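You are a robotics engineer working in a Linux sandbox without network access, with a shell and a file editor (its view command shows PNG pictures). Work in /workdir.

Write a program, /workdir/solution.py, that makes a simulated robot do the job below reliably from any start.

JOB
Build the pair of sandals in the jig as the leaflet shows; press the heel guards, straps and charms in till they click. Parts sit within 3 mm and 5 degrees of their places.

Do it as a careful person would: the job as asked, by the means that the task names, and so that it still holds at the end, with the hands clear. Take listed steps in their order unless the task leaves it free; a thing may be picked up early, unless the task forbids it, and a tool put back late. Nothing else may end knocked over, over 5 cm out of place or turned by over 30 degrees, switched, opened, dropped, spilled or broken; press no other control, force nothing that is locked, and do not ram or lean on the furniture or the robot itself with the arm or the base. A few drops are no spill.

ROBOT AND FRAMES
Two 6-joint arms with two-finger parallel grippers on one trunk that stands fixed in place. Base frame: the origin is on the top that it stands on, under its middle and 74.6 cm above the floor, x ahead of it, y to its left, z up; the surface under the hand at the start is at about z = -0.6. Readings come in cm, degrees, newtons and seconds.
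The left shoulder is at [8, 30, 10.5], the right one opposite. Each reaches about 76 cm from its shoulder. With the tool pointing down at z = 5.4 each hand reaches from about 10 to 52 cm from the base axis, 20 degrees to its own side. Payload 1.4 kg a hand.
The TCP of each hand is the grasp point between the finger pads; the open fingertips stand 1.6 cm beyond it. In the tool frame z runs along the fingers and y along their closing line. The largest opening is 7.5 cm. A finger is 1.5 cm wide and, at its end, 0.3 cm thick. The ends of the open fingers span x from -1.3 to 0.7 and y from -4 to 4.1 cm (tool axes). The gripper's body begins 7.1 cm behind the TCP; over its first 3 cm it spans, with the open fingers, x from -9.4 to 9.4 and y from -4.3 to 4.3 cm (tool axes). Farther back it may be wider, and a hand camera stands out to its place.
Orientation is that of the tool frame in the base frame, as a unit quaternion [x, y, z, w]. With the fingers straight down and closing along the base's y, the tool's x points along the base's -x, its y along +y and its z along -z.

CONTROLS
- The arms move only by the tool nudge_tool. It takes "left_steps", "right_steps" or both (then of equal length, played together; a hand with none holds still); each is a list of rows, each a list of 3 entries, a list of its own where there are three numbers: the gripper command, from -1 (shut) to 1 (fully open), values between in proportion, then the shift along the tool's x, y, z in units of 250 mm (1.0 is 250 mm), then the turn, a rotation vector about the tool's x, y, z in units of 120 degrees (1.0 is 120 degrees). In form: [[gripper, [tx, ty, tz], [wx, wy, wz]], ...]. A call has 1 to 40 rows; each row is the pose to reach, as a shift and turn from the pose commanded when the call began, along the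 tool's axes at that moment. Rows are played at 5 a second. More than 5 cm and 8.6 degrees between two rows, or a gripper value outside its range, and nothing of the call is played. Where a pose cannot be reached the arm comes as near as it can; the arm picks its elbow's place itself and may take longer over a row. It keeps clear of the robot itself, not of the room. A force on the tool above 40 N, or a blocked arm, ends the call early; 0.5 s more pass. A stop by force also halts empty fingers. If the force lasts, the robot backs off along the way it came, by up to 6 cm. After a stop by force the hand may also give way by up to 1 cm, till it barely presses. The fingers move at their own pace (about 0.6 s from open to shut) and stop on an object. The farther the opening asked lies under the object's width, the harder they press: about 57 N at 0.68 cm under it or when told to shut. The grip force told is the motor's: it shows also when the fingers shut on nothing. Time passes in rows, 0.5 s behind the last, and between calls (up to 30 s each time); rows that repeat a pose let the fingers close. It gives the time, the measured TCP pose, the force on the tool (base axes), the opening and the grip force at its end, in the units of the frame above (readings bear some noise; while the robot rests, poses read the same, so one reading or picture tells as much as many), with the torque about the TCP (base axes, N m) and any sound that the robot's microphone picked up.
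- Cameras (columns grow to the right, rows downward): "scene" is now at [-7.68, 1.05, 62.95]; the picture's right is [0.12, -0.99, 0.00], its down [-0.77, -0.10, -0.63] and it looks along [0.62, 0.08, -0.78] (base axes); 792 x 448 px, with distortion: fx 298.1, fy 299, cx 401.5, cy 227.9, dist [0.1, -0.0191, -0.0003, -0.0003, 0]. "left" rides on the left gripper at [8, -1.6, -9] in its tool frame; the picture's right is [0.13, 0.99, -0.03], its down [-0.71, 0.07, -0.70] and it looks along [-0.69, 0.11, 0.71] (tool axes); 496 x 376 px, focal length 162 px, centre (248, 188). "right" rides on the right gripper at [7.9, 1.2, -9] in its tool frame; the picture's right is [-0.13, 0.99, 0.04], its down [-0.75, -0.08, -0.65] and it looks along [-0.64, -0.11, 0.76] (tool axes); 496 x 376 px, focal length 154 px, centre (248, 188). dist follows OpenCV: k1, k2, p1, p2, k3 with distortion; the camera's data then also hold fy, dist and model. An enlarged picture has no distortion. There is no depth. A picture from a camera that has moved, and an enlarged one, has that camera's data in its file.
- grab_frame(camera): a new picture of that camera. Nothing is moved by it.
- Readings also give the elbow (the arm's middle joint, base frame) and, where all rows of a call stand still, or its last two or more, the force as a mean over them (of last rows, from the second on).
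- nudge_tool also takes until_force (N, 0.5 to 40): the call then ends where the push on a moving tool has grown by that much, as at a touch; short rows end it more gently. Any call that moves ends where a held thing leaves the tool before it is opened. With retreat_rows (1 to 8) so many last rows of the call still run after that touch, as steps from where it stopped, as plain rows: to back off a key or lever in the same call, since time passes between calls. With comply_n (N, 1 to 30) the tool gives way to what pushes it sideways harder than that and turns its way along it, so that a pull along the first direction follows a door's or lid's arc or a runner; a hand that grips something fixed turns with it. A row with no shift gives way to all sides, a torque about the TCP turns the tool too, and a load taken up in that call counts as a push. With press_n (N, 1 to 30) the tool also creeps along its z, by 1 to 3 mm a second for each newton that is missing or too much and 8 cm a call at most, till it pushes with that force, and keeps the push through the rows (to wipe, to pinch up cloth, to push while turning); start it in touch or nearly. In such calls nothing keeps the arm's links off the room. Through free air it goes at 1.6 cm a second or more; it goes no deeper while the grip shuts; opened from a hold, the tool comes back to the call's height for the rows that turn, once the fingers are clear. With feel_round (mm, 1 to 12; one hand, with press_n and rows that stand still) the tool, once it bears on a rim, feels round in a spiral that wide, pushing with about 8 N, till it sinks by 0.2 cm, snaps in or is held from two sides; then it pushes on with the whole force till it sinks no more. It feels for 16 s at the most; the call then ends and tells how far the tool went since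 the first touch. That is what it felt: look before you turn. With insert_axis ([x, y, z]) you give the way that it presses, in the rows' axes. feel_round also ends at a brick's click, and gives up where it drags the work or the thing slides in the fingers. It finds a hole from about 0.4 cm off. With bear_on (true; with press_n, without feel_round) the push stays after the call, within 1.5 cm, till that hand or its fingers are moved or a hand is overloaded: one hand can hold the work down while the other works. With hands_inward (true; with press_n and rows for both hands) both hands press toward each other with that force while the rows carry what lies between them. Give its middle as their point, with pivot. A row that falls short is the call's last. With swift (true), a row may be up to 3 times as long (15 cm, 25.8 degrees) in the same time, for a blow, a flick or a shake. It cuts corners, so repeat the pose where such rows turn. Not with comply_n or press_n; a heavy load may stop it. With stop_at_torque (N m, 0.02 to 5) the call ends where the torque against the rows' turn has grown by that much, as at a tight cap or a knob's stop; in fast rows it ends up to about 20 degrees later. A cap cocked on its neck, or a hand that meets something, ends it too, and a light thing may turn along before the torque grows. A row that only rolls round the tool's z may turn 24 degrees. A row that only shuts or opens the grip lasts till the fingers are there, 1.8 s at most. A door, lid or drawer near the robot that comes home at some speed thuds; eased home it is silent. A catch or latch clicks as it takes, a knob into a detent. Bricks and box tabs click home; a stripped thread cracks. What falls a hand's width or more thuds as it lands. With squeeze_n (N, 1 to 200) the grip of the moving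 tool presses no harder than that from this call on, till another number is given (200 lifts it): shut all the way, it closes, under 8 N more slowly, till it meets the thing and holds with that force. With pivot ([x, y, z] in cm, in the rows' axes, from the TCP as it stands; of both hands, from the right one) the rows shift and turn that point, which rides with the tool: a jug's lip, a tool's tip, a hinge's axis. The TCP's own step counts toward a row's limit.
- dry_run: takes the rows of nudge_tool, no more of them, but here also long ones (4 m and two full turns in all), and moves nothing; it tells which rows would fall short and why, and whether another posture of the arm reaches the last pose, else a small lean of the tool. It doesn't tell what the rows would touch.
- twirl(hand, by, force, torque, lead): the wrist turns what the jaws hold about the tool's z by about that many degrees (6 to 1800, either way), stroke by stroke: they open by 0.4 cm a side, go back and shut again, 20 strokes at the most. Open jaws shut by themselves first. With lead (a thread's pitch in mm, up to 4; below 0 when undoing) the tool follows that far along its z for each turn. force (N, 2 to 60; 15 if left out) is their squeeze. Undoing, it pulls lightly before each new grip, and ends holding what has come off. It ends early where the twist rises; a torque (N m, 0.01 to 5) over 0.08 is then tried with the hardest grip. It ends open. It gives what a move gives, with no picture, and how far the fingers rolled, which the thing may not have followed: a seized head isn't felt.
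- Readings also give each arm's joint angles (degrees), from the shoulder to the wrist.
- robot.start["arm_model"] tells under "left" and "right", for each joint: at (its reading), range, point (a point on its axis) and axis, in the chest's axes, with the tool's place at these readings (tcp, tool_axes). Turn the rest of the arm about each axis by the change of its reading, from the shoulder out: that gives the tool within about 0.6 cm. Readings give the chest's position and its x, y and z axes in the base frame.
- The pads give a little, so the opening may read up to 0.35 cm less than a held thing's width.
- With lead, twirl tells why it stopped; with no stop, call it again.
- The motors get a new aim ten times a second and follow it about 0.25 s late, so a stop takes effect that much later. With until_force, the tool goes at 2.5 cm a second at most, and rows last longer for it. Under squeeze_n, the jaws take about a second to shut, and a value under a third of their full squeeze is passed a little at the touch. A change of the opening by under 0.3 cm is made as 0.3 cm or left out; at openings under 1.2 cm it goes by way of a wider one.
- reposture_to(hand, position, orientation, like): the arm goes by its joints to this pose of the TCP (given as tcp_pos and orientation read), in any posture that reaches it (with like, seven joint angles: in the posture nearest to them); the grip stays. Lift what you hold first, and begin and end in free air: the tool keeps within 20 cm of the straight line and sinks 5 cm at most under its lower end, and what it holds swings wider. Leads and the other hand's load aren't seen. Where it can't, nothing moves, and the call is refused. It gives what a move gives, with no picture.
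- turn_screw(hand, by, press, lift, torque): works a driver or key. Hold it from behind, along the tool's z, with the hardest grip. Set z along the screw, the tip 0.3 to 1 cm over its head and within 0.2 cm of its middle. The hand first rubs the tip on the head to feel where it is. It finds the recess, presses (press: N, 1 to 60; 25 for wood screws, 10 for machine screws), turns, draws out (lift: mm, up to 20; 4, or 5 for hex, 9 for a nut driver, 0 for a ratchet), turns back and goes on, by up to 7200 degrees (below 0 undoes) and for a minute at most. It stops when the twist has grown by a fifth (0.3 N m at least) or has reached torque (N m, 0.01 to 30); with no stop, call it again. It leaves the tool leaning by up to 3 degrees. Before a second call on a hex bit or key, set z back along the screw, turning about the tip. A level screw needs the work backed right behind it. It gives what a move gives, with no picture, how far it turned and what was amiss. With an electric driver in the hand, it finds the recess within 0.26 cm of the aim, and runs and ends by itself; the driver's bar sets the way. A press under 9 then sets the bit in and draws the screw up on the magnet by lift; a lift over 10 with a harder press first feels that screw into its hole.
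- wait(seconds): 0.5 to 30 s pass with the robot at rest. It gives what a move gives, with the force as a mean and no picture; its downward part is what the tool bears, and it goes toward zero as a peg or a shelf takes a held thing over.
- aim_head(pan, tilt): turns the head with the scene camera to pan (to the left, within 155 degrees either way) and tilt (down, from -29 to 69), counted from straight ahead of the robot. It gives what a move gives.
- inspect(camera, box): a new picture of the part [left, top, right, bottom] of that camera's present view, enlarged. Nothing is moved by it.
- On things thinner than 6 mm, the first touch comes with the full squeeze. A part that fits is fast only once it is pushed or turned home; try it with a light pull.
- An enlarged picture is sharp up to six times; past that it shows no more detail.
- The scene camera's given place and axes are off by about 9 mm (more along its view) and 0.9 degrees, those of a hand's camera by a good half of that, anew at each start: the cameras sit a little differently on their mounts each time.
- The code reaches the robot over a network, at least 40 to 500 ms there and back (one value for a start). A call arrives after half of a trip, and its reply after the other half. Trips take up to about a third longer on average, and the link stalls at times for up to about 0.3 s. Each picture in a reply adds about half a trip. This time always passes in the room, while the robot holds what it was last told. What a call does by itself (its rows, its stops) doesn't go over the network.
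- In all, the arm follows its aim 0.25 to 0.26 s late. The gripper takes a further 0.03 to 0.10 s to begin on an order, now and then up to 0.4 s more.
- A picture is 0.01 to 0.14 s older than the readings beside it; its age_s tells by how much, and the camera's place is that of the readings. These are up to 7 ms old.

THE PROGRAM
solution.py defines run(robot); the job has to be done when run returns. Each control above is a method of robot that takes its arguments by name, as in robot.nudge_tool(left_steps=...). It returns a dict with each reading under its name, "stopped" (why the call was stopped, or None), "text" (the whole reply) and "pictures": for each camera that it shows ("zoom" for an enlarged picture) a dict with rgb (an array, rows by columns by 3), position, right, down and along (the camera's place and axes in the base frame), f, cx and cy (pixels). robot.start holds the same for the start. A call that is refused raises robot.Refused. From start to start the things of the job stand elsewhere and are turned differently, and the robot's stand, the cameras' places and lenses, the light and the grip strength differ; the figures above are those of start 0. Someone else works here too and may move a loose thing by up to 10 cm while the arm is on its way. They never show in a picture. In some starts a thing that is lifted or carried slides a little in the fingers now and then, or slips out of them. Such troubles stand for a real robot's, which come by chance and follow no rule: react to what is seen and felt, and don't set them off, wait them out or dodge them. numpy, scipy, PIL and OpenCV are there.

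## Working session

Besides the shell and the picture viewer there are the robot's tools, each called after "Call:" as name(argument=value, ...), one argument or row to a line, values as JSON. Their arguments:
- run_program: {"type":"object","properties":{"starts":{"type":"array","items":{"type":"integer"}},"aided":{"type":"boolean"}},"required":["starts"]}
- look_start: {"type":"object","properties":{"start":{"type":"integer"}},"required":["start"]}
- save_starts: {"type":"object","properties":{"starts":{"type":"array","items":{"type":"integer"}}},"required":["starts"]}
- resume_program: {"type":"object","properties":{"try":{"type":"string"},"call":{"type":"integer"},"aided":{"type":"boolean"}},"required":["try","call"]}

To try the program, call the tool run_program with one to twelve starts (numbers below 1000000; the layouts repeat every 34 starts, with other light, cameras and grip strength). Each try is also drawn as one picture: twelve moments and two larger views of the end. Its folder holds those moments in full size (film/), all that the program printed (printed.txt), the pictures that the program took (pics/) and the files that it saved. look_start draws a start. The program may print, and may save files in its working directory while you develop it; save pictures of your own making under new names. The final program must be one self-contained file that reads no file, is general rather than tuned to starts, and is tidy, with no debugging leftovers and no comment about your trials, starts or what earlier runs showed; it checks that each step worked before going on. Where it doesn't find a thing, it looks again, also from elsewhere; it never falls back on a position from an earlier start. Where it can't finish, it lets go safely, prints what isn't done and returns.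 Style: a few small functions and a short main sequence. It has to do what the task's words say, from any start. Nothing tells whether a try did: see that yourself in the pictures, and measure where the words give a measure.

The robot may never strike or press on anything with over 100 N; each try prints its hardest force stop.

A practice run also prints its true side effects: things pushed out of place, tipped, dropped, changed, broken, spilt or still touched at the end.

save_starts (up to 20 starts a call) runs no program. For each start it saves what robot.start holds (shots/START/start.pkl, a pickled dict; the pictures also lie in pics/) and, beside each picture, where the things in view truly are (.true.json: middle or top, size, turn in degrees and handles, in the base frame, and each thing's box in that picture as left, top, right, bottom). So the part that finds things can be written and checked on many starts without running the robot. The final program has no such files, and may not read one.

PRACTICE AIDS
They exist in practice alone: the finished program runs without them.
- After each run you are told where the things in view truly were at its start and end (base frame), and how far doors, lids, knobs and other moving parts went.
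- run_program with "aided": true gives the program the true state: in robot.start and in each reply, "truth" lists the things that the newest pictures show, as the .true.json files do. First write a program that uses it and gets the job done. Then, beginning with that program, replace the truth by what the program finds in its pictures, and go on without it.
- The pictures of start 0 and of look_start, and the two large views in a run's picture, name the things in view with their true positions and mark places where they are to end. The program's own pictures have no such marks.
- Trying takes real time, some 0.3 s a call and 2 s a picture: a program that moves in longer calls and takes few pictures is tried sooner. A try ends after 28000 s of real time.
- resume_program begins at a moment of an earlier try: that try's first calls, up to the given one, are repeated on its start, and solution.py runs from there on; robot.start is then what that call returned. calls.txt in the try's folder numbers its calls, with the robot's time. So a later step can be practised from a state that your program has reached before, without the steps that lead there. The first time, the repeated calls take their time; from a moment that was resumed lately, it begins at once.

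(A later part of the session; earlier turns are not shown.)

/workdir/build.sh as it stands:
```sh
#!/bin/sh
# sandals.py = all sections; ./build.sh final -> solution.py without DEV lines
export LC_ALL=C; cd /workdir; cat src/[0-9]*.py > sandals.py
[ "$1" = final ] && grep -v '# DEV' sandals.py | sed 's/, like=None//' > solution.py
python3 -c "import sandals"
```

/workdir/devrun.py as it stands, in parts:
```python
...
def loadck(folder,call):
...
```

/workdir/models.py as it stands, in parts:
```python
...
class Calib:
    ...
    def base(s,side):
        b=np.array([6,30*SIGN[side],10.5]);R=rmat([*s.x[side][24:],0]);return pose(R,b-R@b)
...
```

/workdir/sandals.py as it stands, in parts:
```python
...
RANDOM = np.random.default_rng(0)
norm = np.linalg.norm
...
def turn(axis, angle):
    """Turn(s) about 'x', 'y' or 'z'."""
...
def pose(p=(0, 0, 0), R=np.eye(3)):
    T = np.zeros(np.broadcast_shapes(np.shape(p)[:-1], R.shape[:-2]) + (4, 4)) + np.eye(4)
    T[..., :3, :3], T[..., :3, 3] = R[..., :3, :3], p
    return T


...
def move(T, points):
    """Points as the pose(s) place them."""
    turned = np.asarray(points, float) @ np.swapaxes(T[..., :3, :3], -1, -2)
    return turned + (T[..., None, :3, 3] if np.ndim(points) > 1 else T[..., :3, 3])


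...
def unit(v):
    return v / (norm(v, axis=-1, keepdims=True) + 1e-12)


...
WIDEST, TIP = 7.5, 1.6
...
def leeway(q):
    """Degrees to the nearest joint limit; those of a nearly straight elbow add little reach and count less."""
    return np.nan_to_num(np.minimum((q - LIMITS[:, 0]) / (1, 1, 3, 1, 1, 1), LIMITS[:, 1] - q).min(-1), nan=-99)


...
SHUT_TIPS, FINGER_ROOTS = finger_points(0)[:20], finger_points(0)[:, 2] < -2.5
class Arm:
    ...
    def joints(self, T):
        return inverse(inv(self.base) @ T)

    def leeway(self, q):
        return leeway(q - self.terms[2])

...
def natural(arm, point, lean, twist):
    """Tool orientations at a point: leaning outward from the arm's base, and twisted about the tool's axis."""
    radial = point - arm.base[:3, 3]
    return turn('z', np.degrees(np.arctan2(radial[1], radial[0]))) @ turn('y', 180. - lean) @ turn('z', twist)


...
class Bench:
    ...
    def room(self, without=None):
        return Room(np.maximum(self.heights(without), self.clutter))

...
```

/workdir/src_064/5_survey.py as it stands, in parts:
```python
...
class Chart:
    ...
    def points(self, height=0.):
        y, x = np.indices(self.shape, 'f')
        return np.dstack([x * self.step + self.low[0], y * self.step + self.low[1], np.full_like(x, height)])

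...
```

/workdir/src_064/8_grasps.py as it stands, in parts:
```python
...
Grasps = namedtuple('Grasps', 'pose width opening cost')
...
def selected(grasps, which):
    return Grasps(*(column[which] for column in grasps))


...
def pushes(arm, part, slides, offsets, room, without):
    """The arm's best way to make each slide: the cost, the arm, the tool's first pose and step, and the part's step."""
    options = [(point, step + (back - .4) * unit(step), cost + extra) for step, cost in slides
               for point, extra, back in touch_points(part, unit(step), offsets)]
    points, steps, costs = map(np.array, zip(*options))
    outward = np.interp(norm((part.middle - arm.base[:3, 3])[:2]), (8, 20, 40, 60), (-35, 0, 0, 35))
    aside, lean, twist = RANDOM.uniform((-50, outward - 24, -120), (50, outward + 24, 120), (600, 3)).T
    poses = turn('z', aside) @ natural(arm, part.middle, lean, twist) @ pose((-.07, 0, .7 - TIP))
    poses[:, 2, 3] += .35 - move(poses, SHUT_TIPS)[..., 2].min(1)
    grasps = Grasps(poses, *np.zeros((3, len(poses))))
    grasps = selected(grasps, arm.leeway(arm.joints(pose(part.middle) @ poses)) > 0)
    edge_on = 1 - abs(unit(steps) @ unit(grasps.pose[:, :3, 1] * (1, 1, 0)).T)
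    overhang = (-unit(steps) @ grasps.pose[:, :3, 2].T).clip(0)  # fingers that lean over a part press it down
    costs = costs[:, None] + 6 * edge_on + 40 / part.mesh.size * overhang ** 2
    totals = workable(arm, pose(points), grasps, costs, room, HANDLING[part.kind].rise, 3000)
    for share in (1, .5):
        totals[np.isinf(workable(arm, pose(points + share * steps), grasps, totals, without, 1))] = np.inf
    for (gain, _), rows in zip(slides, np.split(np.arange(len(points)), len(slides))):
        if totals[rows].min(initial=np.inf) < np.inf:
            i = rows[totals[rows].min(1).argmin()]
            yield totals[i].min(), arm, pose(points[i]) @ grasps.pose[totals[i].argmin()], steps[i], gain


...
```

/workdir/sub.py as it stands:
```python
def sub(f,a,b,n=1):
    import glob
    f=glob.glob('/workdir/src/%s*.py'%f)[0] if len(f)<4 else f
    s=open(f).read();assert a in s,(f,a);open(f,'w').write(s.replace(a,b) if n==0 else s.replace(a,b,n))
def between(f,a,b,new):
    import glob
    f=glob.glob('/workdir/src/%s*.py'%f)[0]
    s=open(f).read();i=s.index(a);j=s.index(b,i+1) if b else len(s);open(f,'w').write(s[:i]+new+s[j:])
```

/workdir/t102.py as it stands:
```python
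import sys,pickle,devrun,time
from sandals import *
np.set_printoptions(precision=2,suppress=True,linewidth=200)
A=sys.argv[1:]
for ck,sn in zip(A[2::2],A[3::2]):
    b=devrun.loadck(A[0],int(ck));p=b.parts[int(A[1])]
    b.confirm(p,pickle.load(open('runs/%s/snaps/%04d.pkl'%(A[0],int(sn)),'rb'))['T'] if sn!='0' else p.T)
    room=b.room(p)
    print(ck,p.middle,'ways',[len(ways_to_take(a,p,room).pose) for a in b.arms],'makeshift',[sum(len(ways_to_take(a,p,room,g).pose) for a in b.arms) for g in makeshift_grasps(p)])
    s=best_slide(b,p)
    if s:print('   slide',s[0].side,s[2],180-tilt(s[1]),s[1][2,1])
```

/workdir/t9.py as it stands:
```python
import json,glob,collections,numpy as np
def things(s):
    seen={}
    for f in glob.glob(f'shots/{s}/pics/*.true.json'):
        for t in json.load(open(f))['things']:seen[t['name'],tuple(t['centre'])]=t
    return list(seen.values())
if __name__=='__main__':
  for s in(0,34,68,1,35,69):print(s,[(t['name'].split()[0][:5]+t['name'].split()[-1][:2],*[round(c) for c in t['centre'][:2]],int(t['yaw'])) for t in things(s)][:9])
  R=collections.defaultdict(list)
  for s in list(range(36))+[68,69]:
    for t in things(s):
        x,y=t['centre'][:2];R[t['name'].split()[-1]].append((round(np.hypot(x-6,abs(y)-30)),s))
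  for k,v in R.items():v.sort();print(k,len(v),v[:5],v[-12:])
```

```bash
cd /workdir; export OPENBLAS_NUM_THREADS=1; cat > t119.py <<'E'
import sys,pickle,devrun,time
import sandals
from sandals import *
np.set_printoptions(precision=2,suppress=True,linewidth=200)
for ck in (280,304):
    b=devrun.loadck('064_start555',ck);p=b.parts[9];room=b.room();without=b.room(p)
    for arm in b.arms:
        outward = np.interp(norm((p.middle - arm.base[:3, 3])[:2]), (8, 20, 40, 60), (-35, 0, 0, 35))
        t=time.time()
        aside, lean, twist = RANDOM.uniform((-50, outward - 24, -120), (50, outward + 24, 120), (30000, 3)).T
        poses=turn('z',aside)@natural(arm,p.middle,lean,twist)@pose((-.07,0,.7-TIP))
        poses[:,2,3]+=.35-move(poses,SHUT_TIPS)[...,2].min(1)
        out=unit((p.middle-arm.base[:3,3])*(1,1,0))
        print(ck,arm.side,[int(((arm.leeway(arm.joints(pose(p.middle+d*out)@poses))>0)&(poses[:,2,2]<-.5)).sum()) for d in (0,1,2,3,4,5)],time.time()-t)
E
python3 t119.py 2>&1 | grep -v Warn; grep -n "def natural" -A12 src/*.py; grep -n "def leeway" -A10 src/*.py
```

```text
280 left [4698, 3541, 2506, 1546, 878, 431] 0.15876007080078125
280 right [4427, 3365, 2372, 1545, 866, 411] 0.13496851921081543
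304 left [3453, 2430, 1520, 862, 431, 141] 0.12859201431274414
304 right [5167, 3982, 2886, 1884, 1093, 565] 0.12729573249816895
src/6_moves.py:185:def natural(arm, point, lean, twist):
src/6_moves.py-186-    """Tool orientations at a point: leaning outward from the arm's base, and twisted about the tool's axis."""
src/6_moves.py-187-    radial = point - arm.base[:3, 3]
src/6_moves.py-188-    return turn('z', np.degrees(np.arctan2(radial[1], radial[0]))) @ turn('y', 180. - lean) @ turn('z', twist)
src/6_moves.py-189-
src/6_moves.py-190-
src/6_moves.py-191-def viewpoints(arm, point, size, room):
src/6_moves.py-192-    """Postures from which the hand's camera sees the point well, with their costs."""
src/6_moves.py-193-    spots = np.array([(1.5, 0, 7), (3, 0, 10), (-3, 0, 9), (-6, 0, 14)]) * (1, 1, 1 + size / 50)
src/6_moves.py-194-    choices = itertools.product((0, -45, 45), range(-30, 46, 15), range(-90, 91, 30), range(4))
src/6_moves.py-195-    aside, lean, twist, spot = np.transpose(list(choices))
src/6_moves.py-196-    R = turn('z', aside) @ natural(arm, point, lean, twist)
src/6_moves.py-197-    T = pose(point - (R[:, :3, :3] @ spots[spot, :, None])[..., 0], R)
src/4_arm.py:46:def leeway(q):
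src/4_arm.py-47-    """Degrees to the nearest joint limit; those of a nearly straight elbow add little reach and count less."""
src/4_arm.py-48-    return np.nan_to_num(np.minimum((q - LIMITS[:, 0]) / (1, 1, 3, 1, 1, 1), LIMITS[:, 1] - q).min(-1), nan=-99)
src/4_arm.py-49-
src/4_arm.py-50-
src/4_arm.py-51-def jacobian(q):
src/4_arm.py-52-    """How the tool shifts and turns with each joint."""
src/4_arm.py-53-    places = forward(q + np.r_[np.zeros((1, 6)), .01 * np.eye(6)])
src/4_arm.py-54-    return gap(places[0], places[1:]).T / .01
src/4_arm.py-55-
src/4_arm.py-56-
--
src/4_arm.py:164:    def leeway(self, q):
src/4_arm.py-165-        return leeway(q - self.terms[2])
src/4_arm.py-166-
src/4_arm.py-167-    def calibrate(self):
src/4_arm.py-168-        """Fits the arm's errors to all sightings and touches of the jig."""
src/4_arm.py-169-        read, drive, seen = (np.array(column) for column in zip(*self.sightings))
src/4_arm.py-170-
src/4_arm.py-171-        def misses(x):
src/4_arm.py-172-            self.use(x.reshape(5, 6) * self.SPREAD + self.USUAL)
src/4_arm.py-173-            placed = self.place(read + self.errors(read, drive)) @ self.mount @ seen
src/4_arm.py-174-            felt = [move(self.place(at + self.errors(at, push)), finger_points(0))[:, 2].min() - JIG_TOP
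```

```bash
cd /workdir; export OPENBLAS_NUM_THREADS=1; cat > ed.py <<'E'
from sub import *
sub('8_','(50, outward + 24, 120), (600, 3)).T','(50, outward + 24, 120), (20000, 3)).T')
sub('8_','''    grasps = Grasps(poses, *np.zeros((3, len(poses))))
    grasps = selected(grasps, arm.leeway(arm.joints(pose(part.middle) @ poses)) > 0)
''','''    poses = poses[(arm.leeway(arm.joints(pose(points.mean(0)) @ poses)) > 0) & (poses[:, 2, 2] < -.5)][:500]
    grasps = Grasps(poses, *np.zeros((3, len(poses))))
''')
E
python3 ed.py; ./build.sh; python3 t102.py 064_start555 9 280 0 280 0 280 0 304 0 304 0 2>&1 | grep -v Warn
```

```text
280 [ 8.7  27.86  1.04] ways [0, 0] makeshift [0, 0, 0, 0, 0, 0, 0, 0, 0, 0, 0, 0, 0]
   slide left [ 2.28 -8.5   0.  ] 52.29304543249857 0.7861950279368737
280 [ 8.7  27.86  1.04] ways [0, 0] makeshift [0, 0, 0, 0, 0, 0, 0, 0, 0, 0, 0, 0, 0]
   slide left [ 2.28 -8.5   0.  ] 52.3464827629261 0.7620697609738657
280 [ 8.7  27.86  1.04] ways [0, 0] makeshift [0, 0, 0, 0, 0, 0, 0, 0, 0, 0, 0, 0, 0]
   slide left [ 2.28 -8.5   0.  ] 54.4533261763803 0.8063239445873269
304 [10.27 28.55  1.04] ways [0, 0] makeshift [0, 0, 0, 0, 0, 0, 0, 0, 0, 0, 0, 0, 0]
304 [10.27 28.55  1.04] ways [0, 0] makeshift [0, 0, 0, 0, 0, 0, 0, 0, 0, 0, 0, 0, 0]
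```

```bash
cd /workdir; export OPENBLAS_NUM_THREADS=1; cat t109.py; for r in 062 063 064; do for d in runs/${r}_start*; do grep -H " shove" $d/printed.txt | cut -c1-170; done; done | head -40
```

```text
"""t109.py count layouts.. : charms in awkward places behind the jig; kinematic set_aside"""
import sys
A=[int(a) for a in sys.argv[1:]];sys.argv=sys.argv[:1]
from kin import *
def case(n,k):
    R=np.random.default_rng(1000*n+k);b=bench(n);p=b.parts[12+R.integers(6)]
    for a in b.arms:park(a,b.room())
    H=np.maximum(b.heights(p),b.clutter)
    for _ in range(999):
        rests=[r for r in p.rests if r[2]>-.99]
        T=pose((R.uniform(-16,16),R.uniform(11,23),0))@turn('z',R.uniform(0,360))@righted(rests[R.integers(len(rests))])@pose(-p.mesh.middle)
        T=lift(-move(T,p.mesh.hull)[:,2].min())@T
        hit=lambda T:Room.chart.lookup(H,move(T,p.mesh.points)).max()>0
        if hit(T):continue
        if k%3:
            a=R.uniform(0,7);s=pose((.1*np.cos(a),.1*np.sin(a),0))
            for _ in range(50):
                if not hit(T):T=s@T
            if not hit(T) or T[1,3]>24:continue
        break
    p.T=T;return b,p
if __name__=='__main__':
  for n in A[1:]:
    for k in range(A[0]):
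        b,p=case(n,k);LOG.clear();at=p.middle.round(1);t0=time.time();tl=tilt(p.T)
        r=min(norm((p.middle-a.base[:3,3])[:2]) for a in b.arms)
        for _ in range(14):
            attempt(b,S.set_aside,p)
            if p.middle[1]<9 or sum('TROUBLE' in l for l in LOG)>3:break
        seq=''.join((('a' if l[1]=='a' else 's').upper() if p.name in l else l[1]) if l.startswith((' aside',' shove')) else '!'*('TROUBLE' in l) for l in LOG)
        print(n,k,p.name.split()[1],at[:2],'r %.0f tilt %.0f'%(r,tl),seq,'' if p.middle[1]<9 else 'FAIL %s'%p.middle.round(1),'%.0fs'%(time.time()-t0),flush=True)
```

```bash
cd /workdir; export OPENBLAS_NUM_THREADS=1; mkdir -p /tmp/old; cat src_064/[0-9]*.py > /tmp/old/sandals.py; LC_ALL=C sh -c 'cat src_064/[0-9]*.py > /tmp/old/sandals.py'; cp t109.py kin.py devrun.py /tmp/old/; (timeout 550 python3 /tmp/old/t109.py 8 11 20 3 > /tmp/o.txt 2>&1 &) ; timeout 550 python3 t109.py 8 11 20 3 > /tmp/n.txt 2>&1; sleep 3; grep -v "Warn\|ret\b\|return" /tmp/o.txt; echo; grep -v "Warn\|ret\b\|return" /tmp/n.txt
```

```text
11 0 heart [14.1 12. ] r 54 tilt 57 A  1s
11 1 diamond [ 6.5 20. ] r 60 tilt 90 SA  5s
11 2 heart [-9.3 16.9] r 56 tilt 57 SSA  12s
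11 3 flower [-10.2  21.7] r 60 tilt 46 A  3s
11 4 flower [ 4.6 17.4] r 57 tilt 90 SA  8s
11 5 ball [ 5.1 23.1] r 63 tilt 180 SA  7s
11 6 flower [ 6.1 12.7] r 53 tilt 180 A  2s
11 7 ball [-2.3 17.3] r 56 tilt 90 A  1s
20 0 heart [12.9 11.3] r 46 tilt 57 A  1s
20 1 heart [ 2.1 11.5] r 43 tilt 90 SA  11s
20 2 star [ 2.8 19.9] r 52 tilt 90 A  1s
20 3 star [-2.8 21.4] r 53 tilt 90 A  1s
20 4 ball [-3.  11.3] r 43 tilt 43 A  1s
20 5 ball [-2.8 11.7] r 43 tilt 43 A  1s
20 6 ball [-13.7  12.7] r 45 tilt 180 A  1s
20 7 star [ 9.4 19.6] r 53 tilt 90 A  1s
3 0 heart [-7.1 13.1] r 50 tilt 90 A  1s
3 1 ball [11.7 21.1] r 44 tilt 43 A  1s
3 2 star [-11.9  21.9] r 59 tilt 90 SA  6s
3 3 flower [12.4 17.9] r 42 tilt 180 A  2s
3 4 ball [-8.9 20.7] r 58 tilt 90 A  1s
3 5 diamond [-9.3 11.8] r 49 tilt 47 A  2s
3 6 cloud [-12.8  16.1] r 54 tilt 51 A  1s

11 0 heart [14.1 12. ] r 54 tilt 57 A  1s
11 1 diamond [ 6.5 20. ] r 60 tilt 90 SA  6s
11 2 heart [-9.3 16.9] r 56 tilt 57 SA  8s
11 3 flower [-10.2  21.7] r 60 tilt 46 A  2s
11 4 flower [ 4.6 17.4] r 57 tilt 90 SA  8s
11 5 ball [ 5.1 23.1] r 63 tilt 180 SA  7s
11 6 flower [ 6.1 12.7] r 53 tilt 180 A  2s
11 7 ball [-2.3 17.3] r 56 tilt 90 A  1s
20 0 heart [12.9 11.3] r 46 tilt 57 A  1s
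20 1 heart [ 2.1 11.5] r 43 tilt 90 SA  11s
20 2 star [ 2.8 19.9] r 52 tilt 90 A  1s
20 3 star [-2.8 21.4] r 53 tilt 90 A  1s
20 4 ball [-3.  11.3] r 43 tilt 43 A  1s
20 5 ball [-2.8 11.7] r 43 tilt 43 A  1s
20 6 ball [-13.7  12.7] r 45 tilt 180 A  2s
20 7 star [ 9.4 19.6] r 53 tilt 90 A  1s
3 0 heart [-7.1 13.1] r 50 tilt 90 A  1s
3 1 ball [11.7 21.1] r 44 tilt 43 A  1s
3 2 star [-11.9  21.9] r 59 tilt 90 SA  7s
3 3 flower [12.4 17.9] r 42 tilt 180 A  2s
3 4 ball [-8.9 20.7] r 58 tilt 90 A  1s
3 5 diamond [-9.3 11.8] r 49 tilt 47 A  2s
3 6 cloud [-12.8  16.1] r 54 tilt 51 A  1s
3 7 flower [-9.3 19.2] r 56 tilt 180 A  1s
```

```bash
cd /workdir; ./build.sh final; cp -r src src_066; cp solution.py solution_066.py; wc -l solution.py; awk 'length>120' solution.py; grep -n "log(\|snap(\|DEV\|open(\|pickle\|import " solution.py; python3 -c "import solution"; python3 -m pyflakes solution.py 2>&1 | head; df -h /workdir | tail -1
```

```text
2661 solution.py
11:import contextlib
12:import copy
13:import itertools
14:import re
15:from collections import Counter, namedtuple
17:import cv2
18:import numpy as np
19:from scipy import fft, ndimage
20:from scipy.interpolate import CubicSpline
21:from scipy.optimize import least_squares
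22:from scipy.spatial import ConvexHull
23:from scipy.spatial.transform import Rotation
583:    red, green, blue = np.moveaxis(np.log(balanced + .03), -1, 0)
python3.13: No module named pyflakes
/dev/vda        252G   28G   54G  34% /
```

Call:
run_program(
  starts=[578,579,580,581,582,583,584,585,586,587,588,589],
)

```text
start 578: the program ran to its end; ended at 2239 s after 1051 calls; force stops 0; side effects: none; picture: runs/066_start578/film.png
truly, at the start (base frame, cm): left-foot sandal sole middle [42.6, -45.7, 0.5], turned -108.0 degrees; round heel cushion middle [41.9, 19.6, -0.2], turned 24.0 degrees; square toe cushion middle [21.4, 4.5, -0.2], turned 162.0 degrees; left-foot footbed middle [20.2, 20.3, -0.1], turned 94.0 degrees; right-foot sandal sole middle [35.5, 40.5, 0.5], turned -61.0 degrees; round heel cushion middle [38.9, -17.7, -0.2], turned -42.0 degrees; square toe cushion middle [46.6, -20.1, -0.2], turned 146.0 degrees; right-foot footbed middle [58.6, -26.1, -0.1], turned 175.0 degrees; orange heel guard middle [33.8, -26.8, 0.5], turned 134.0 degrees; orange sandal strap middle [33.3, 15.5, 1.7], turned 85.0 degrees; yellow star charm middle [21.1, -10.3, 0.1], turned -25.0 degrees; blue ball charm middle [38.1, -14.3, 0.5], turned 117.0 degrees; white cloud charm middle [45.8, 10.0, 0.0], turned 38.0 degrees; teal heel guard middle [15.2, -7.8, 0.5], turned -8.0 degrees; teal sandal strap middle [17.3, -31.9, 1.7], turned -153.0 degrees; purple flower charm middle [60.1, -26.5, 1.0], turned 105.0 degrees
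truly, at the end (base frame, cm): left-foot sandal sole middle [37.6, 1.9, 0.9], turned -88.0 degrees; round heel cushion middle [32.2, 1.6, 1.0], turned 25.0 degrees; left-foot footbed middle [37.8, 1.9, 1.9], turned -87.0 degrees; right-foot sandal sole middle [38.0, -8.1, 0.9], turned -88.0 degrees; right-foot footbed middle [38.2, -8.1, 1.9], turned -88.0 degrees; orange heel guard middle [30.6, 1.6, 2.5], turned -87.0 degrees; orange sandal strap middle [40.6, 2.0, 3.0], turned -87.0 degrees; yellow star charm middle [42.6, 2.1, 5.4], turned -87.0 degrees; blue ball charm middle [40.6, 2.0, 5.4], turned -156.0 degrees; white cloud charm middle [38.8, 1.9, 5.4], turned -87.0 degrees; teal heel guard middle [31.0, -8.3, 2.5], turned -88.0 degrees; teal sandal strap middle [41.0, -8.0, 3.0], turned -88.0 degrees; purple flower charm middle [42.9, -7.9, 5.4], turned -158.0 degrees; red heart charm middle [41.0, -8.0, 5.4], turned -87.0 degrees; green diamond charm middle [39.1, -8.0, 5.4], turned -87.0 degrees

start 579: the program ran to its end; ended at 2418 s after 1077 calls; force stops 0; side effects: none; picture: runs/066_start579/film.png
truly, at the start (base frame, cm): left-foot sandal sole middle [28.3, -39.8, 0.4], turned -111.0 degrees; round heel cushion middle [10.3, 4.8, -0.3], turned 33.0 degrees; square toe cushion middle [25.4, -19.5, -0.3], turned 25.0 degrees; left-foot footbed middle [32.7, 31.8, -0.2], turned -106.0 degrees; right-foot sandal sole middle [32.1, 45.2, 0.4], turned 136.0 degrees; round heel cushion middle [19.5, 23.3, -0.3], turned -7.0 degrees; square toe cushion middle [21.3, -7.4, -0.3], turned 34.0 degrees; right-foot footbed middle [-2.2, -14.2, -0.2], turned 34.0 degrees; orange heel guard middle [40.8, -29.9, 0.4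], turned -48.0 degrees; orange sandal strap middle [34.4, -23.5, 1.6], turned 70.0 degrees; yellow star charm middle [17.5, 13.3, 0.0], turned -158.0 degrees; blue ball charm middle [39.1, -12.4, 0.0], turned -146.0 degrees; white cloud charm middle [29.9, 1.7, 0.3], turned 31.0 degrees; teal heel guard middle [7.5, 17.1, 0.4], turned -176.0 degrees; teal sandal strap middle [45.8, 29.8, 1.6], turned 94.0 degrees; purple flower charm middle [54.3, 4.1, 0.0], turned -1.0 degrees
truly, at the end (base frame, cm): left-foot sandal sole middle [31.7, 9.0, 0.8], turned -96.0 degrees; left-foot footbed middle [31.9, 9.0, 1.8], turned -96.0 degrees; right-foot sandal sole middle [30.5, -1.1, 0.8], turned -97.0 degrees; right-foot footbed middle [30.8, -1.1, 1.8], turned -97.0 degrees; orange heel guard middle [24.7, 9.7, 2.4], turned -95.0 degrees; orange sandal strap middle [34.7, 8.7, 2.9], turned -96.0 degrees; yellow star charm middle [36.6, 8.4, 5.3], turned -96.0 degrees; blue ball charm middle [34.7, 8.7, 5.3], turned -174.0 degrees; white cloud charm middle [32.9, 8.9, 5.3], turned -97.0 degrees; teal heel guard middle [23.6, -0.2, 2.4], turned -96.0 degrees; teal sandal strap middle [33.5, -1.4, 2.9], turned -96.0 degrees; purple flower charm middle [35.4, -1.6, 5.3], turned 48.0 degrees; red heart charm middle [33.5, -1.4, 5.3], turned -96.0 degrees; green diamond charm middle [31.7, -1.2, 5.3], turned -96.0 degrees

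start 580: the program ran to its end; ended at 2846 s after 1190 calls; force stops 0; side effects: none; picture: runs/066_start580/film.png
truly, at the start (base frame, cm): left-foot sandal sole middle [23.2, 21.2, 0.6], turned -83.0 degrees; round heel cushion middle [36.2, -0.4, 0.0], turned -148.0 degrees; square toe cushion middle [11.4, -16.7, 0.0], turned -47.0 degrees; left-foot footbed middle [35.7, 8.7, 0.0], turned -73.0 degrees; right-foot sandal sole middle [47.9, -54.4, 0.6], turned -81.0 degrees; round heel cushion middle [21.4, -41.7, 0.0], turned 3.0 degrees; square toe cushion middle [53.9, -32.5, 0.0], turned -64.0 degrees; right-foot footbed middle [44.6, -40.1, 0.0], turned -57.0 degrees; orange heel guard middle [39.1, -32.0, 0.7], turned 87.0 degrees; orange sandal strap middle [21.5, -18.1, 1.9], turned -150.0 degrees; yellow star charm middle [64.8, -13.4, 0.3], turned -118.0 degrees; blue ball charm middle [13.9, -5.0, 0.3], turned -30.0 degrees; white cloud charm middle [52.0, -5.1, 0.1], turned -73.0 degrees; teal heel guard middle [50.6, -61.1, 0.7], turned 5.0 degrees; teal sandal strap middle [64.7, -33.9, 1.9], turned 170.0 degrees; purple flower charm middle [51.3, -28.6, 0.3], turned -56.0 degrees
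truly, at the end (base frame, cm): left-foot sandal sole middle [39.8, -11.0, 1.0], turned -76.0 degrees; left-foot footbed middle [40.0, -10.9, 2.0], turned -76.0 degrees; right-foot sandal sole middle [42.4, -20.7, 1.0], turned -74.0 degrees; right-foot footbed middle [42.6, -20.7, 2.0], turned -75.0 degrees; orange heel guard middle [33.0, -12.8, 2.6], turned -74.0 degrees; orange sandal strap middle [42.7, -10.3, 3.1], turned -75.0 degrees; yellow star charm middle [44.5, -9.8, 5.5], turned 70.0 degrees; blue ball charm middle [42.7, -10.3, 5.5], turned -79.0 degrees; white cloud charm middle [40.9, -10.7, 5.5], turned -74.0 degrees; teal heel guard middle [35.6, -22.6, 2.6], turned -75.0 degrees; teal sandal strap middle [45.3, -19.9, 3.1], turned -75.0 degrees; purple flower charm middle [47.1, -19.3, 5.5], turned -2.0 degrees; red heart charm middle [45.2, -19.9, 5.5], turned -75.0 degrees; green diamond charm middle [43.4, -20.4, 5.5], turned -75.0 degrees

start 581: the program ran to its end; ended at 2500 s after 1028 calls; force stops 0; side effects: none; picture: runs/066_start581/film.png
truly, at the start (base frame, cm): left-foot sandal sole middle [11.1, -13.1, 0.6], turned 33.0 degrees; round heel cushion middle [33.1, 40.7, 0.0], turned 57.0 degrees; square toe cushion middle [20.6, 32.1, 0.0], turned -78.0 degrees; left-foot footbed middle [39.4, -24.5, 0.0], turned 135.0 degrees; right-foot sandal sole middle [51.9, 46.7, 0.6], turned 104.0 degrees; round heel cushion middle [29.9, -18.4, 0.0], turned 37.0 degrees; square toe cushion middle [24.9, -6.4, 0.0], turned -178.0 degrees; right-foot footbed middle [47.4, 33.3, 0.0], turned -130.0 degrees; orange heel guard middle [22.3, 23.9, 0.7], turned 96.0 degrees; orange sandal strap middle [14.5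, 13.1, 1.9], turned 38.0 degrees; yellow star charm middle [31.3, 1.5, 0.7], turned 135.0 degrees; blue ball charm middle [36.3, 24.5, 0.3], turned 8.0 degrees; white cloud charm middle [60.9, 27.9, 0.1], turned -163.0 degrees; teal heel guard middle [24.6, -22.2, 0.7], turned 132.0 degrees; teal sandal strap middle [44.4, 23.2, 1.9], turned 25.0 degrees; purple flower charm middle [43.8, 6.0, 0.7], turned 177.0 degrees
truly, at the end (base frame, cm): left-foot sandal sole middle [38.5, 11.0, 1.0], turned -121.0 degrees; round heel cushion middle [33.9, 13.7, 1.2], turned 56.0 degrees; left-foot footbed middle [38.7, 10.8, 2.0], turned -121.0 degrees; right-foot sandal sole middle [33.4, 2.2, 1.0], turned -121.0 degrees; right-foot footbed middle [33.5, 2.2, 2.0], turned -121.0 degrees; orange heel guard middle [32.5, 14.5, 2.6], turned -120.0 degrees; orange sandal strap middle [41.1, 9.4, 3.1], turned -121.0 degrees; yellow star charm middle [42.8, 8.5, 5.5], turned -50.0 degrees; blue ball charm middle [41.1, 9.4, 5.5], turned -18.0 degrees; white cloud charm middle [39.6, 10.4, 5.5], turned -121.0 degrees; teal heel guard middle [27.5, 6.0, 2.6], turned -122.0 degrees; teal sandal strap middle [36.0, 0.7, 3.1], turned -121.0 degrees; purple flower charm middle [37.7, -0.3, 5.5], turned -121.0 degrees; red heart charm middle [36.0, 0.7, 5.5], turned -121.0 degrees; green diamond charm middle [34.4, 1.7, 5.5], turned -31.0 degrees; packet of price tickets middle [34.5, -54.4, 1.8], turned -100.0 degrees

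start 582: the program ran to its end; ended at 3597 s after 1465 calls; force stops 0; side effects: none; picture: runs/066_start582/film.png
truly, at the start (base frame, cm): left-foot sandal sole middle [12.6, 65.4, 0.8], turned -110.0 degrees; round heel cushion middle [9.6, 46.0, 0.1], turned -167.0 degrees; square toe cushion middle [19.8, 31.9, 0.1], turned 76.0 degrees; left-foot footbed middle [20.4, -2.2, 0.2], turned 96.0 degrees; right-foot sandal sole middle [44.4, 2.7, 0.8], turned 6.0 degrees; round heel cushion middle [15.7, 34.5, 0.1], turned -12.0 degrees; square toe cushion middle [58.6, 22.3, 0.1], turned 51.0 degrees; right-foot footbed middle [27.5, 50.7, 0.2], turned -76.0 degrees; orange heel guard middle [26.2, 9.9, 0.8], turned 117.0 degrees; orange sandal strap middle [34.6, 70.9, 2.1], turned -45.0 degrees; yellow star charm middle [34.7, 2.6, 0.5], turned -114.0 degrees; blue ball charm middle [33.0, 59.7, 0.5], turned 49.0 degrees; teal heel guard middle [56.4, 33.5, 0.8], turned -140.0 degrees; teal sandal strap middle [13.0, 19.0, 2.1], turned 49.0 degrees; purple flower charm middle [52.2, 14.5, 0.5], turned 28.0 degrees; red heart charm middle [58.9, 23.5, 1.3], turned -80.0 degrees
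truly, at the end (base frame, cm): left-foot sandal sole middle [34.4, 31.7, 1.2], turned -83.0 degrees; left-foot footbed middle [34.6, 31.8, 2.2], turned -83.0 degrees; right-foot sandal sole middle [35.6, 21.8, 1.2], turned -83.0 degrees; square toe cushion middle [38.8, 22.2, 1.3], turned -83.0 degrees; right-foot footbed middle [35.8, 21.9, 2.2], turned -83.0 degrees; orange heel guard middle [27.5, 30.8, 2.8], turned -84.0 degrees; orange sandal strap middle [37.4, 32.0, 3.3], turned -82.0 degrees; yellow star charm middle [39.3, 32.3, 5.7], turned 61.0 degrees; blue ball charm middle [37.4, 32.0, 5.7], turned 103.0 degrees; white cloud charm middle [35.6, 31.8, 5.7], turned -83.0 degrees; teal heel guard middle [28.6, 21.0, 2.8], turned -84.0 degrees; teal sandal strap middle [38.6, 22.2, 3.3], turned -84.0 degrees; purple flower charm middle [40.5, 22.4, 5.7], turned -12.0 degrees; red heart charm middle [38.5, 22.2, 5.7], turned -85.0 degrees; green diamond charm middle [36.7, 22.0, 5.7], turned 95.0 degrees

start 583: the program ran to its end; ended at 1682 s after 584 calls; force stops 0; side effects: none; picture: runs/066_start583/film.png
truly, at the start (base frame, cm): left-foot sandal sole middle [16.7, 15.5, 0.9], turned 87.0 degrees; round heel cushion middle [64.6, -34.7, 0.3], turned 146.0 degrees; square toe cushion middle [40.1, 5.8, 0.3], turned -141.0 degrees; left-foot footbed middle [15.1, 1.3, 0.3], turned 70.0 degrees; right-foot sandal sole middle [58.6, -61.6, 0.9], turned 164.0 degrees; round heel cushion middle [69.0, -18.3, 0.3], turned 61.0 degrees; square toe cushion middle [34.6, 11.0, 0.3], turned -9.0 degrees; right-foot footbed middle [23.8, -35.3, 0.3], turned -159.0 degrees; orange heel guard middle [18.9, -19.2, 0.9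], turned 96.0 degrees; orange sandal strap middle [31.5, 1.3, 2.2], turned 1.0 degrees; yellow star charm middle [27.1, -37.4, 1.5], turned -27.0 degrees; blue ball charm middle [49.0, 1.5, 0.6], turned 64.0 degrees; white cloud charm middle [23.4, -25.4, 0.4], turned 72.0 degrees; teal heel guard middle [23.6, -6.2, 0.9], turned 174.0 degrees; teal sandal strap middle [54.1, -35.0, 2.2], turned -127.0 degrees; purple flower charm middle [67.1, -21.6, 0.6], turned 95.0 degrees
truly, at the end (base frame, cm): left-foot sandal sole middle [16.7, 15.5, 0.9], turned 87.0 degrees; round heel cushion middle [38.0, -41.7, 0.3], turned 37.0 degrees; square toe cushion middle [40.1, 5.8, 0.3], turned -141.0 degrees; left-foot footbed middle [15.1, 1.3, 0.3], turned 70.0 degrees; right-foot sandal sole middle [58.6, -61.6, 0.9], turned 164.0 degrees; round heel cushion middle [14.6, -65.4, 0.3], turned 20.0 degrees; square toe cushion middle [34.6, 11.0, 0.3], turned -9.0 degrees; right-foot footbed middle [23.8, -35.3, 0.3], turned -159.0 degrees; orange heel guard middle [18.9, -19.2, 0.9], turned 96.0 degrees; orange sandal strap middle [31.5, 1.3, 2.2], turned 1.0 degrees; yellow star charm middle [27.1, -37.4, 1.5], turned -27.0 degrees; blue ball charm middle [37.2, 22.1, 0.6], turned 134.0 degrees; white cloud charm middle [23.4, -25.4, 0.4], turned 72.0 degrees; teal heel guard middle [23.6, -6.2, 0.9], turned 174.0 degrees; teal sandal strap middle [54.0, -35.1, 2.2], turned -129.0 degrees; purple flower charm middle [76.8, -21.9, 0.6], turned -128.0 degrees
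Stopped: no hand gets at the purple flower charm. Not fitted: left sole, right sole, left round cushion, left square cushion, right round cushion, right square cushion, left footbed, right footbed, orange heel guard, teal heel guard, orange strap, teal strap, white cloud charm, blue ball charm, yellow star charm, green diamond charm, red heart charm, purple flower charm.

start 584: the program ran to its end; ended at 2655 s after 1205 calls; force stops 0; side effects: none; picture: runs/066_start584/film.png
truly, at the start (base frame, cm): left-foot sandal sole middle [42.9, 46.2, 0.4], turned -106.0 degrees; round heel cushion middle [29.2, 19.8, -0.3], turned -80.0 degrees; square toe cushion middle [34.0, 15.5, -0.3], turned 101.0 degrees; left-foot footbed middle [26.0, -31.7, -0.2], turned 111.0 degrees; right-foot sandal sole middle [50.3, -40.9, 0.4], turned 116.0 degrees; round heel cushion middle [10.3, 11.8, -0.3], turned -117.0 degrees; square toe cushion middle [20.0, -18.1, -0.3], turned -13.0 degrees; right-foot footbed middle [23.9, 28.6, -0.2], turned -86.0 degrees; orange heel guard middle [15.6, 8.5, 0.4], turned 111.0 degrees; orange sandal strap middle [38.4, 24.5, 1.6], turned -131.0 degrees; yellow star charm middle [49.3, 17.2, 0.0], turned 16.0 degrees; blue ball charm middle [56.3, -4.5, 0.0], turned 10.0 degrees; white cloud charm middle [36.1, -19.2, -0.1], turned -69.0 degrees; teal heel guard middle [18.6, -3.3, 0.4], turned 111.0 degrees; teal sandal strap middle [42.8, -19.6, 1.6], turned 34.0 degrees; purple flower charm middle [58.5, -19.0, 0.0], turned 174.0 degrees
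truly, at the end (base frame, cm): left-foot sandal sole middle [37.9, 7.8, 0.8], turned -90.0 degrees; round heel cushion middle [32.8, -2.3, 0.9], turned -77.0 degrees; square toe cushion middle [41.1, 7.7, 0.9], turned 90.0 degrees; left-foot footbed middle [38.1, 7.7, 1.8], turned -89.0 degrees; right-foot sandal sole middle [38.1, -2.3, 0.8], turned -90.0 degrees; right-foot footbed middle [38.3, -2.2, 1.8], turned -90.0 degrees; orange heel guard middle [30.9, 7.7, 2.3], turned -90.0 degrees; orange sandal strap middle [41.0, 7.7, 2.8], turned -89.0 degrees; yellow star charm middle [42.8, 7.7, 5.3], turned 127.0 degrees; blue ball charm middle [41.0, 7.7, 5.3], turned 101.0 degrees; white cloud charm middle [39.1, 7.7, 5.3], turned -89.0 degrees; teal heel guard middle [31.1, -2.3, 2.3], turned -89.0 degrees; teal sandal strap middle [41.2, -2.3, 2.8], turned -90.0 degrees; purple flower charm middle [43.0, -2.3, 5.3], turned 124.0 degrees; red heart charm middle [41.1, -2.3, 5.3], turned -91.0 degrees; green diamond charm middle [39.3, -2.3, 5.3], turned -180.0 degrees

start 585: the program ran to its end; ended at 2197 s after 1067 calls; force stops 0; side effects: none; picture: runs/066_start585/film.png
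truly, at the start (base frame, cm): left-foot sandal sole middle [29.0, 44.7, 0.3], turned 100.0 degrees; round heel cushion middle [23.6, -0.7, -0.4], turned 90.0 degrees; square toe cushion middle [17.6, 22.0, -0.4], turned -73.0 degrees; left-foot footbed middle [20.5, 35.2, -0.3], turned -113.0 degrees; right-foot sandal sole middle [38.3, -39.3, 0.3], turned 128.0 degrees; round heel cushion middle [21.3, -27.7, -0.4], turned 146.0 degrees; square toe cushion middle [25.6, -15.0, -0.4], turned -42.0 degrees; right-foot footbed middle [38.4, -20.1, -0.3], turned -78.0 degrees; orange heel guard middle [14.5, -5.2, 0.3], turned -178.0 degrees; orange sandal strap middle [32.0, 24.3, 1.6], turned 178.0 degrees; yellow star charm middle [18.6, 17.5, 0.0], turned -152.0 degrees; blue ball charm middle [24.0, 20.9, 0.0], turned 92.0 degrees; white cloud charm middle [42.0, -18.4, 0.7], turned -133.0 degrees; teal heel guard middle [19.0, 10.6, 0.3], turned -50.0 degrees; teal sandal strap middle [52.1, -23.1, 1.6], turned -21.0 degrees; purple flower charm middle [46.2, -11.2, 0.0], turned -169.0 degrees
truly, at the end (base frame, cm): left-foot sandal sole middle [35.3, 10.5, 0.7], turned -86.0 degrees; left-foot footbed middle [35.5, 10.5, 1.7], turned -86.0 degrees; right-foot sandal sole middle [36.1, 0.4, 0.7], turned -86.0 degrees; right-foot footbed middle [36.3, 0.5, 1.7], turned -85.0 degrees; orange heel guard middle [28.3, 9.9, 2.3], turned -85.0 degrees; orange sandal strap middle [38.3, 10.7, 2.8], turned -85.0 degrees; yellow star charm middle [40.3, 10.9, 5.2], turned -13.0 degrees; blue ball charm middle [38.3, 10.7, 5.2], turned -163.0 degrees; white cloud charm middle [36.5, 10.6, 5.2], turned -86.0 degrees; teal heel guard middle [29.0, -0.1, 2.3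], turned -85.0 degrees; teal sandal strap middle [39.1, 0.7, 2.8], turned -86.0 degrees; purple flower charm middle [40.9, 0.8, 5.2], turned 56.0 degrees; red heart charm middle [39.1, 0.7, 5.2], turned -86.0 degrees; green diamond charm middle [37.2, 0.5, 5.2], turned 93.0 degrees

start 586: the program ran to its end; ended at 2774 s after 1270 calls; force stops 0; side effects: none; picture: runs/066_start586/film.png
truly, at the start (base frame, cm): left-foot sandal sole middle [22.4, -30.5, 0.7], turned 135.0 degrees; round heel cushion middle [15.5, 31.9, 0.1], turned -112.0 degrees; square toe cushion middle [44.9, 35.6, 0.1], turned -55.0 degrees; left-foot footbed middle [18.7, 1.1, 0.1], turned -117.0 degrees; right-foot sandal sole middle [40.1, 60.1, 0.7], turned 119.0 degrees; round heel cushion middle [19.2, 21.3, 0.1], turned 69.0 degrees; square toe cushion middle [21.4, 14.7, 0.1], turned 76.0 degrees; right-foot footbed middle [22.4, 49.1, 0.1], turned 130.0 degrees; orange heel guard middle [23.1, 9.7, 0.7], turned 17.0 degrees; orange sandal strap middle [40.6, 49.0, 2.0], turned -16.0 degrees; yellow star charm middle [37.3, 0.9, 0.4], turned -57.0 degrees; blue ball charm middle [45.6, -9.5, 0.4], turned 124.0 degrees; white cloud charm middle [53.6, -1.3, 0.2], turned -40.0 degrees; teal heel guard middle [20.1, 37.7, 0.7], turned -113.0 degrees; teal sandal strap middle [63.6, 13.2, 2.0], turned -75.0 degrees; purple flower charm middle [37.1, 23.6, 0.8], turned -68.0 degrees
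truly, at the end (base frame, cm): left-foot sandal sole middle [39.5, 21.2, 1.1], turned -99.0 degrees; square toe cushion middle [42.7, 20.7, 1.3], turned -99.0 degrees; left-foot footbed middle [39.6, 21.1, 2.1], turned -99.0 degrees; right-foot sandal sole middle [37.9, 11.4, 1.1], turned -99.0 degrees; right-foot footbed middle [38.2, 11.4, 2.1], turned -99.0 degrees; orange heel guard middle [32.5, 22.3, 2.7], turned -100.0 degrees; orange sandal strap middle [42.5, 20.7, 3.2], turned -99.0 degrees; yellow star charm middle [44.3, 20.4, 5.6], turned 45.0 degrees; blue ball charm middle [42.5, 20.7, 5.6], turned 152.0 degrees; white cloud charm middle [40.6, 21.0, 5.6], turned -99.0 degrees; teal heel guard middle [31.0, 12.5, 2.7], turned -99.0 degrees; teal sandal strap middle [40.9, 11.0, 3.2], turned -99.0 degrees; purple flower charm middle [42.8, 10.7, 5.6], turned -26.0 degrees; red heart charm middle [40.9, 11.0, 5.6], turned -99.0 degrees; green diamond charm middle [39.0, 11.2, 5.6], turned 82.0 degrees

start 587: the program ran to its end; ended at 2578 s after 1195 calls; force stops 1, the hardest at 46 N; side effects: none; picture: runs/066_start587/film.png
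truly, at the start (base frame, cm): left-foot sandal sole middle [55.0, -31.1, 0.1], turned 17.0 degrees; round heel cushion middle [17.7, 13.9, -0.6], turned -138.0 degrees; square toe cushion middle [20.5, -1.0, -0.6], turned 65.0 degrees; left-foot footbed middle [13.6, 46.0, -0.5], turned 169.0 degrees; right-foot sandal sole middle [31.0, 36.7, 0.1], turned -87.0 degrees; round heel cushion middle [43.3, -22.3, -0.6], turned 76.0 degrees; square toe cushion middle [14.6, 30.7, -0.6], turned 31.0 degrees; right-foot footbed middle [23.1, -20.5, -0.5], turned -113.0 degrees; orange heel guard middle [60.6, 7.4, 0.1], turned 147.0 degrees; orange sandal strap middle [39.1, 29.7, 1.3], turned -164.0 degrees; yellow star charm middle [26.6, -6.0, -0.3], turned 94.0 degrees; blue ball charm middle [38.1, 4.9, 0.1], turned 149.0 degrees; white cloud charm middle [47.7, 17.2, -0.4], turned -130.0 degrees; teal heel guard middle [59.5, -11.3, 0.1], turned 14.0 degrees; teal sandal strap middle [20.5, -37.0, 1.3], turned 93.0 degrees; red heart charm middle [61.5, -5.0, -0.2], turned -64.0 degrees
truly, at the end (base frame, cm): left-foot sandal sole middle [36.1, 14.4, 0.5], turned -79.0 degrees; left-foot footbed middle [36.3, 14.4, 1.5], turned -79.0 degrees; right-foot sandal sole middle [38.2, 4.5, 0.5], turned -79.0 degrees; right-foot footbed middle [38.3, 4.6, 1.5], turned -79.0 degrees; orange heel guard middle [29.2, 13.0, 2.1], turned -79.0 degrees; orange sandal strap middle [39.1, 15.0, 2.6], turned -79.0 degrees; yellow star charm middle [40.9, 15.3, 5.0], turned 64.0 degrees; blue ball charm middle [39.1, 15.0, 5.0], turned 125.0 degrees; white cloud charm middle [37.3, 14.6, 5.0], turned -79.0 degrees; teal heel guard middle [31.3, 3.2, 2.1], turned -79.0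 degrees; teal sandal strap middle [41.1, 5.1, 2.6], turned -79.0 degrees; purple flower charm middle [43.0, 5.5, 5.0], turned 137.0 degrees; red heart charm middle [41.1, 5.1, 5.0], turned -80.0 degrees; green diamond charm middle [39.3, 4.8, 5.0], turned -170.0 degrees; leaflet middle [53.6, 49.7, 12.3], turned -86.0 degrees

start 588: the program ran to its end; ended at 2422 s after 1083 calls; force stops 0; side effects: none; picture: runs/066_start588/film.png
truly, at the start (base frame, cm): left-foot sandal sole middle [45.5, 10.8, 0.3], turned -69.0 degrees; square toe cushion middle [26.9, 4.7, -0.3], turned -105.0 degrees; left-foot footbed middle [21.2, -5.6, -0.3], turned 23.0 degrees; right-foot sandal sole middle [-1.5, 61.5, 0.3], turned -18.0 degrees; round heel cushion middle [7.0, 46.6, -0.3], turned 73.0 degrees; square toe cushion middle [19.7, 16.0, -0.3], turned -38.0 degrees; right-foot footbed middle [29.0, 64.8, -0.3], turned 45.0 degrees; orange heel guard middle [35.0, -6.6, 0.3], turned 116.0 degrees; orange sandal strap middle [13.0, 51.2, 1.6], turned 98.0 degrees; yellow star charm middle [29.6, 16.6, 0.0], turned 15.0 degrees; blue ball charm middle [32.2, 52.0, 0.0], turned 124.0 degrees; white cloud charm middle [25.1, 18.0, 0.0], turned -37.0 degrees; teal heel guard middle [53.5, 35.7, 0.3], turned 2.0 degrees; teal sandal strap middle [56.1, -3.4, 1.6], turned -118.0 degrees; purple flower charm middle [33.4, 39.4, 0.4], turned -19.0 degrees; red heart charm middle [45.3, 43.4, 0.0], turned 123.0 degrees
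truly, at the end (base frame, cm): left-foot sandal sole middle [27.2, 36.8, 0.7], turned -76.0 degrees; left-foot footbed middle [27.5, 36.8, 1.7], turned -76.0 degrees; right-foot sandal sole middle [29.5, 27.0, 0.7], turned -78.0 degrees; right-foot footbed middle [29.6, 27.1, 1.7], turned -77.0 degrees; orange heel guard middle [20.4, 35.1, 2.3], turned -76.0 degrees; orange sandal strap middle [30.2, 37.5, 2.8], turned -76.0 degrees; yellow star charm middle [32.0, 38.1, 5.2], turned -3.0 degrees; blue ball charm middle [30.2, 37.5, 5.2], turned 56.0 degrees; white cloud charm middle [28.4, 37.1, 5.2], turned -77.0 degrees; teal heel guard middle [22.6, 25.6, 2.3], turned -78.0 degrees; teal sandal strap middle [32.4, 27.7, 2.8], turned -77.0 degrees; purple flower charm middle [34.3, 28.1, 5.2], turned 143.0 degrees; red heart charm middle [32.4, 27.7, 5.2], turned -78.0 degrees; green diamond charm middle [30.6, 27.3, 5.2], turned 103.0 degrees

start 589: the program ran to its end; ended at 3002 s after 1217 calls; force stops 0; side effects: none; picture: runs/066_start589/film.png
truly, at the start (base frame, cm): left-foot sandal sole middle [23.8, -26.5, 0.3], turned -165.0 degrees; round heel cushion middle [22.6, 21.4, -0.4], turned 46.0 degrees; square toe cushion middle [40.9, 34.1, -0.4], turned -26.0 degrees; left-foot footbed middle [36.1, 49.4, -0.3], turned -81.0 degrees; right-foot sandal sole middle [41.8, 62.0, 0.3], turned 85.0 degrees; round heel cushion middle [20.1, 4.2, -0.4], turned 12.0 degrees; square toe cushion middle [18.2, 25.1, -0.4], turned 176.0 degrees; right-foot footbed middle [34.5, -11.9, -0.3], turned 0.0 degrees; orange heel guard middle [22.6, 38.1, 0.3], turned 20.0 degrees; orange sandal strap middle [55.8, 32.4, 1.5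], turned 31.0 degrees; yellow star charm middle [65.4, 7.2, -0.1], turned 85.0 degrees; blue ball charm middle [54.8, 25.6, -0.1], turned -77.0 degrees; white cloud charm middle [25.4, 30.5, -0.2], turned 95.0 degrees; teal heel guard middle [62.0, 3.2, 0.3], turned 102.0 degrees; teal sandal strap middle [47.1, -11.7, 1.5], turned -162.0 degrees; purple flower charm middle [46.3, 10.4, 0.3], turned -11.0 degrees
truly, at the end (base frame, cm): left-foot sandal sole middle [42.6, 21.4, 0.7], turned -101.0 degrees; square toe cushion middle [45.8, 20.8, 0.8], turned -101.0 degrees; left-foot footbed middle [42.8, 21.3, 1.7], turned -101.0 degrees; right-foot sandal sole middle [40.6, 11.4, 0.7], turned -102.0 degrees; right-foot footbed middle [40.8, 11.3, 1.7], turned -101.0 degrees; orange heel guard middle [35.7, 22.7, 2.3], turned -101.0 degrees; orange sandal strap middle [45.5, 20.7, 2.8], turned -101.0 degrees; yellow star charm middle [47.4, 20.4, 5.2], turned -32.0 degrees; blue ball charm middle [45.5, 20.7, 5.2], turned -95.0 degrees; white cloud charm middle [43.7, 21.1, 5.2], turned -102.0 degrees; teal heel guard middle [33.7, 12.9, 2.3], turned -101.0 degrees; teal sandal strap middle [43.5, 10.8, 2.8], turned -102.0 degrees; purple flower charm middle [45.4, 10.4, 5.2], turned -176.0 degrees; red heart charm middle [43.5, 10.8, 5.2], turned -103.0 degrees; green diamond charm middle [41.7, 11.2, 5.2], turned 78.0 degrees
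```

```bash
cd /workdir; ls runs/066_start583 runs/066_start583/pics | head -30; ls runs/066_start583/pics | wc -l; cut -c1-150 runs/066_start583/calls.txt | sed -n '1,5p'
```

```text
runs/066_start583:
calls.txt
film
film.png
pics
printed.txt
solution.py

runs/066_start583/pics:
000_left.json
000_left.png
000_right.json
000_right.png
000_scene.json
000_scene.png
002_scene.json
002_scene.png
009_scene.json
009_scene.png
010_zoom.json
010_zoom.png
011_zoom.json
011_zoom.png
012_zoom.json
012_zoom.png
013_zoom.json
013_zoom.png
014_zoom.json
014_zoom.png
015_zoom.json
350
1 1.4 s aim_head
2 1.5 s grab_frame
3 2.9 s aim_head
4 3.8 s reposture_to
5 4.6 s reposture_to
```

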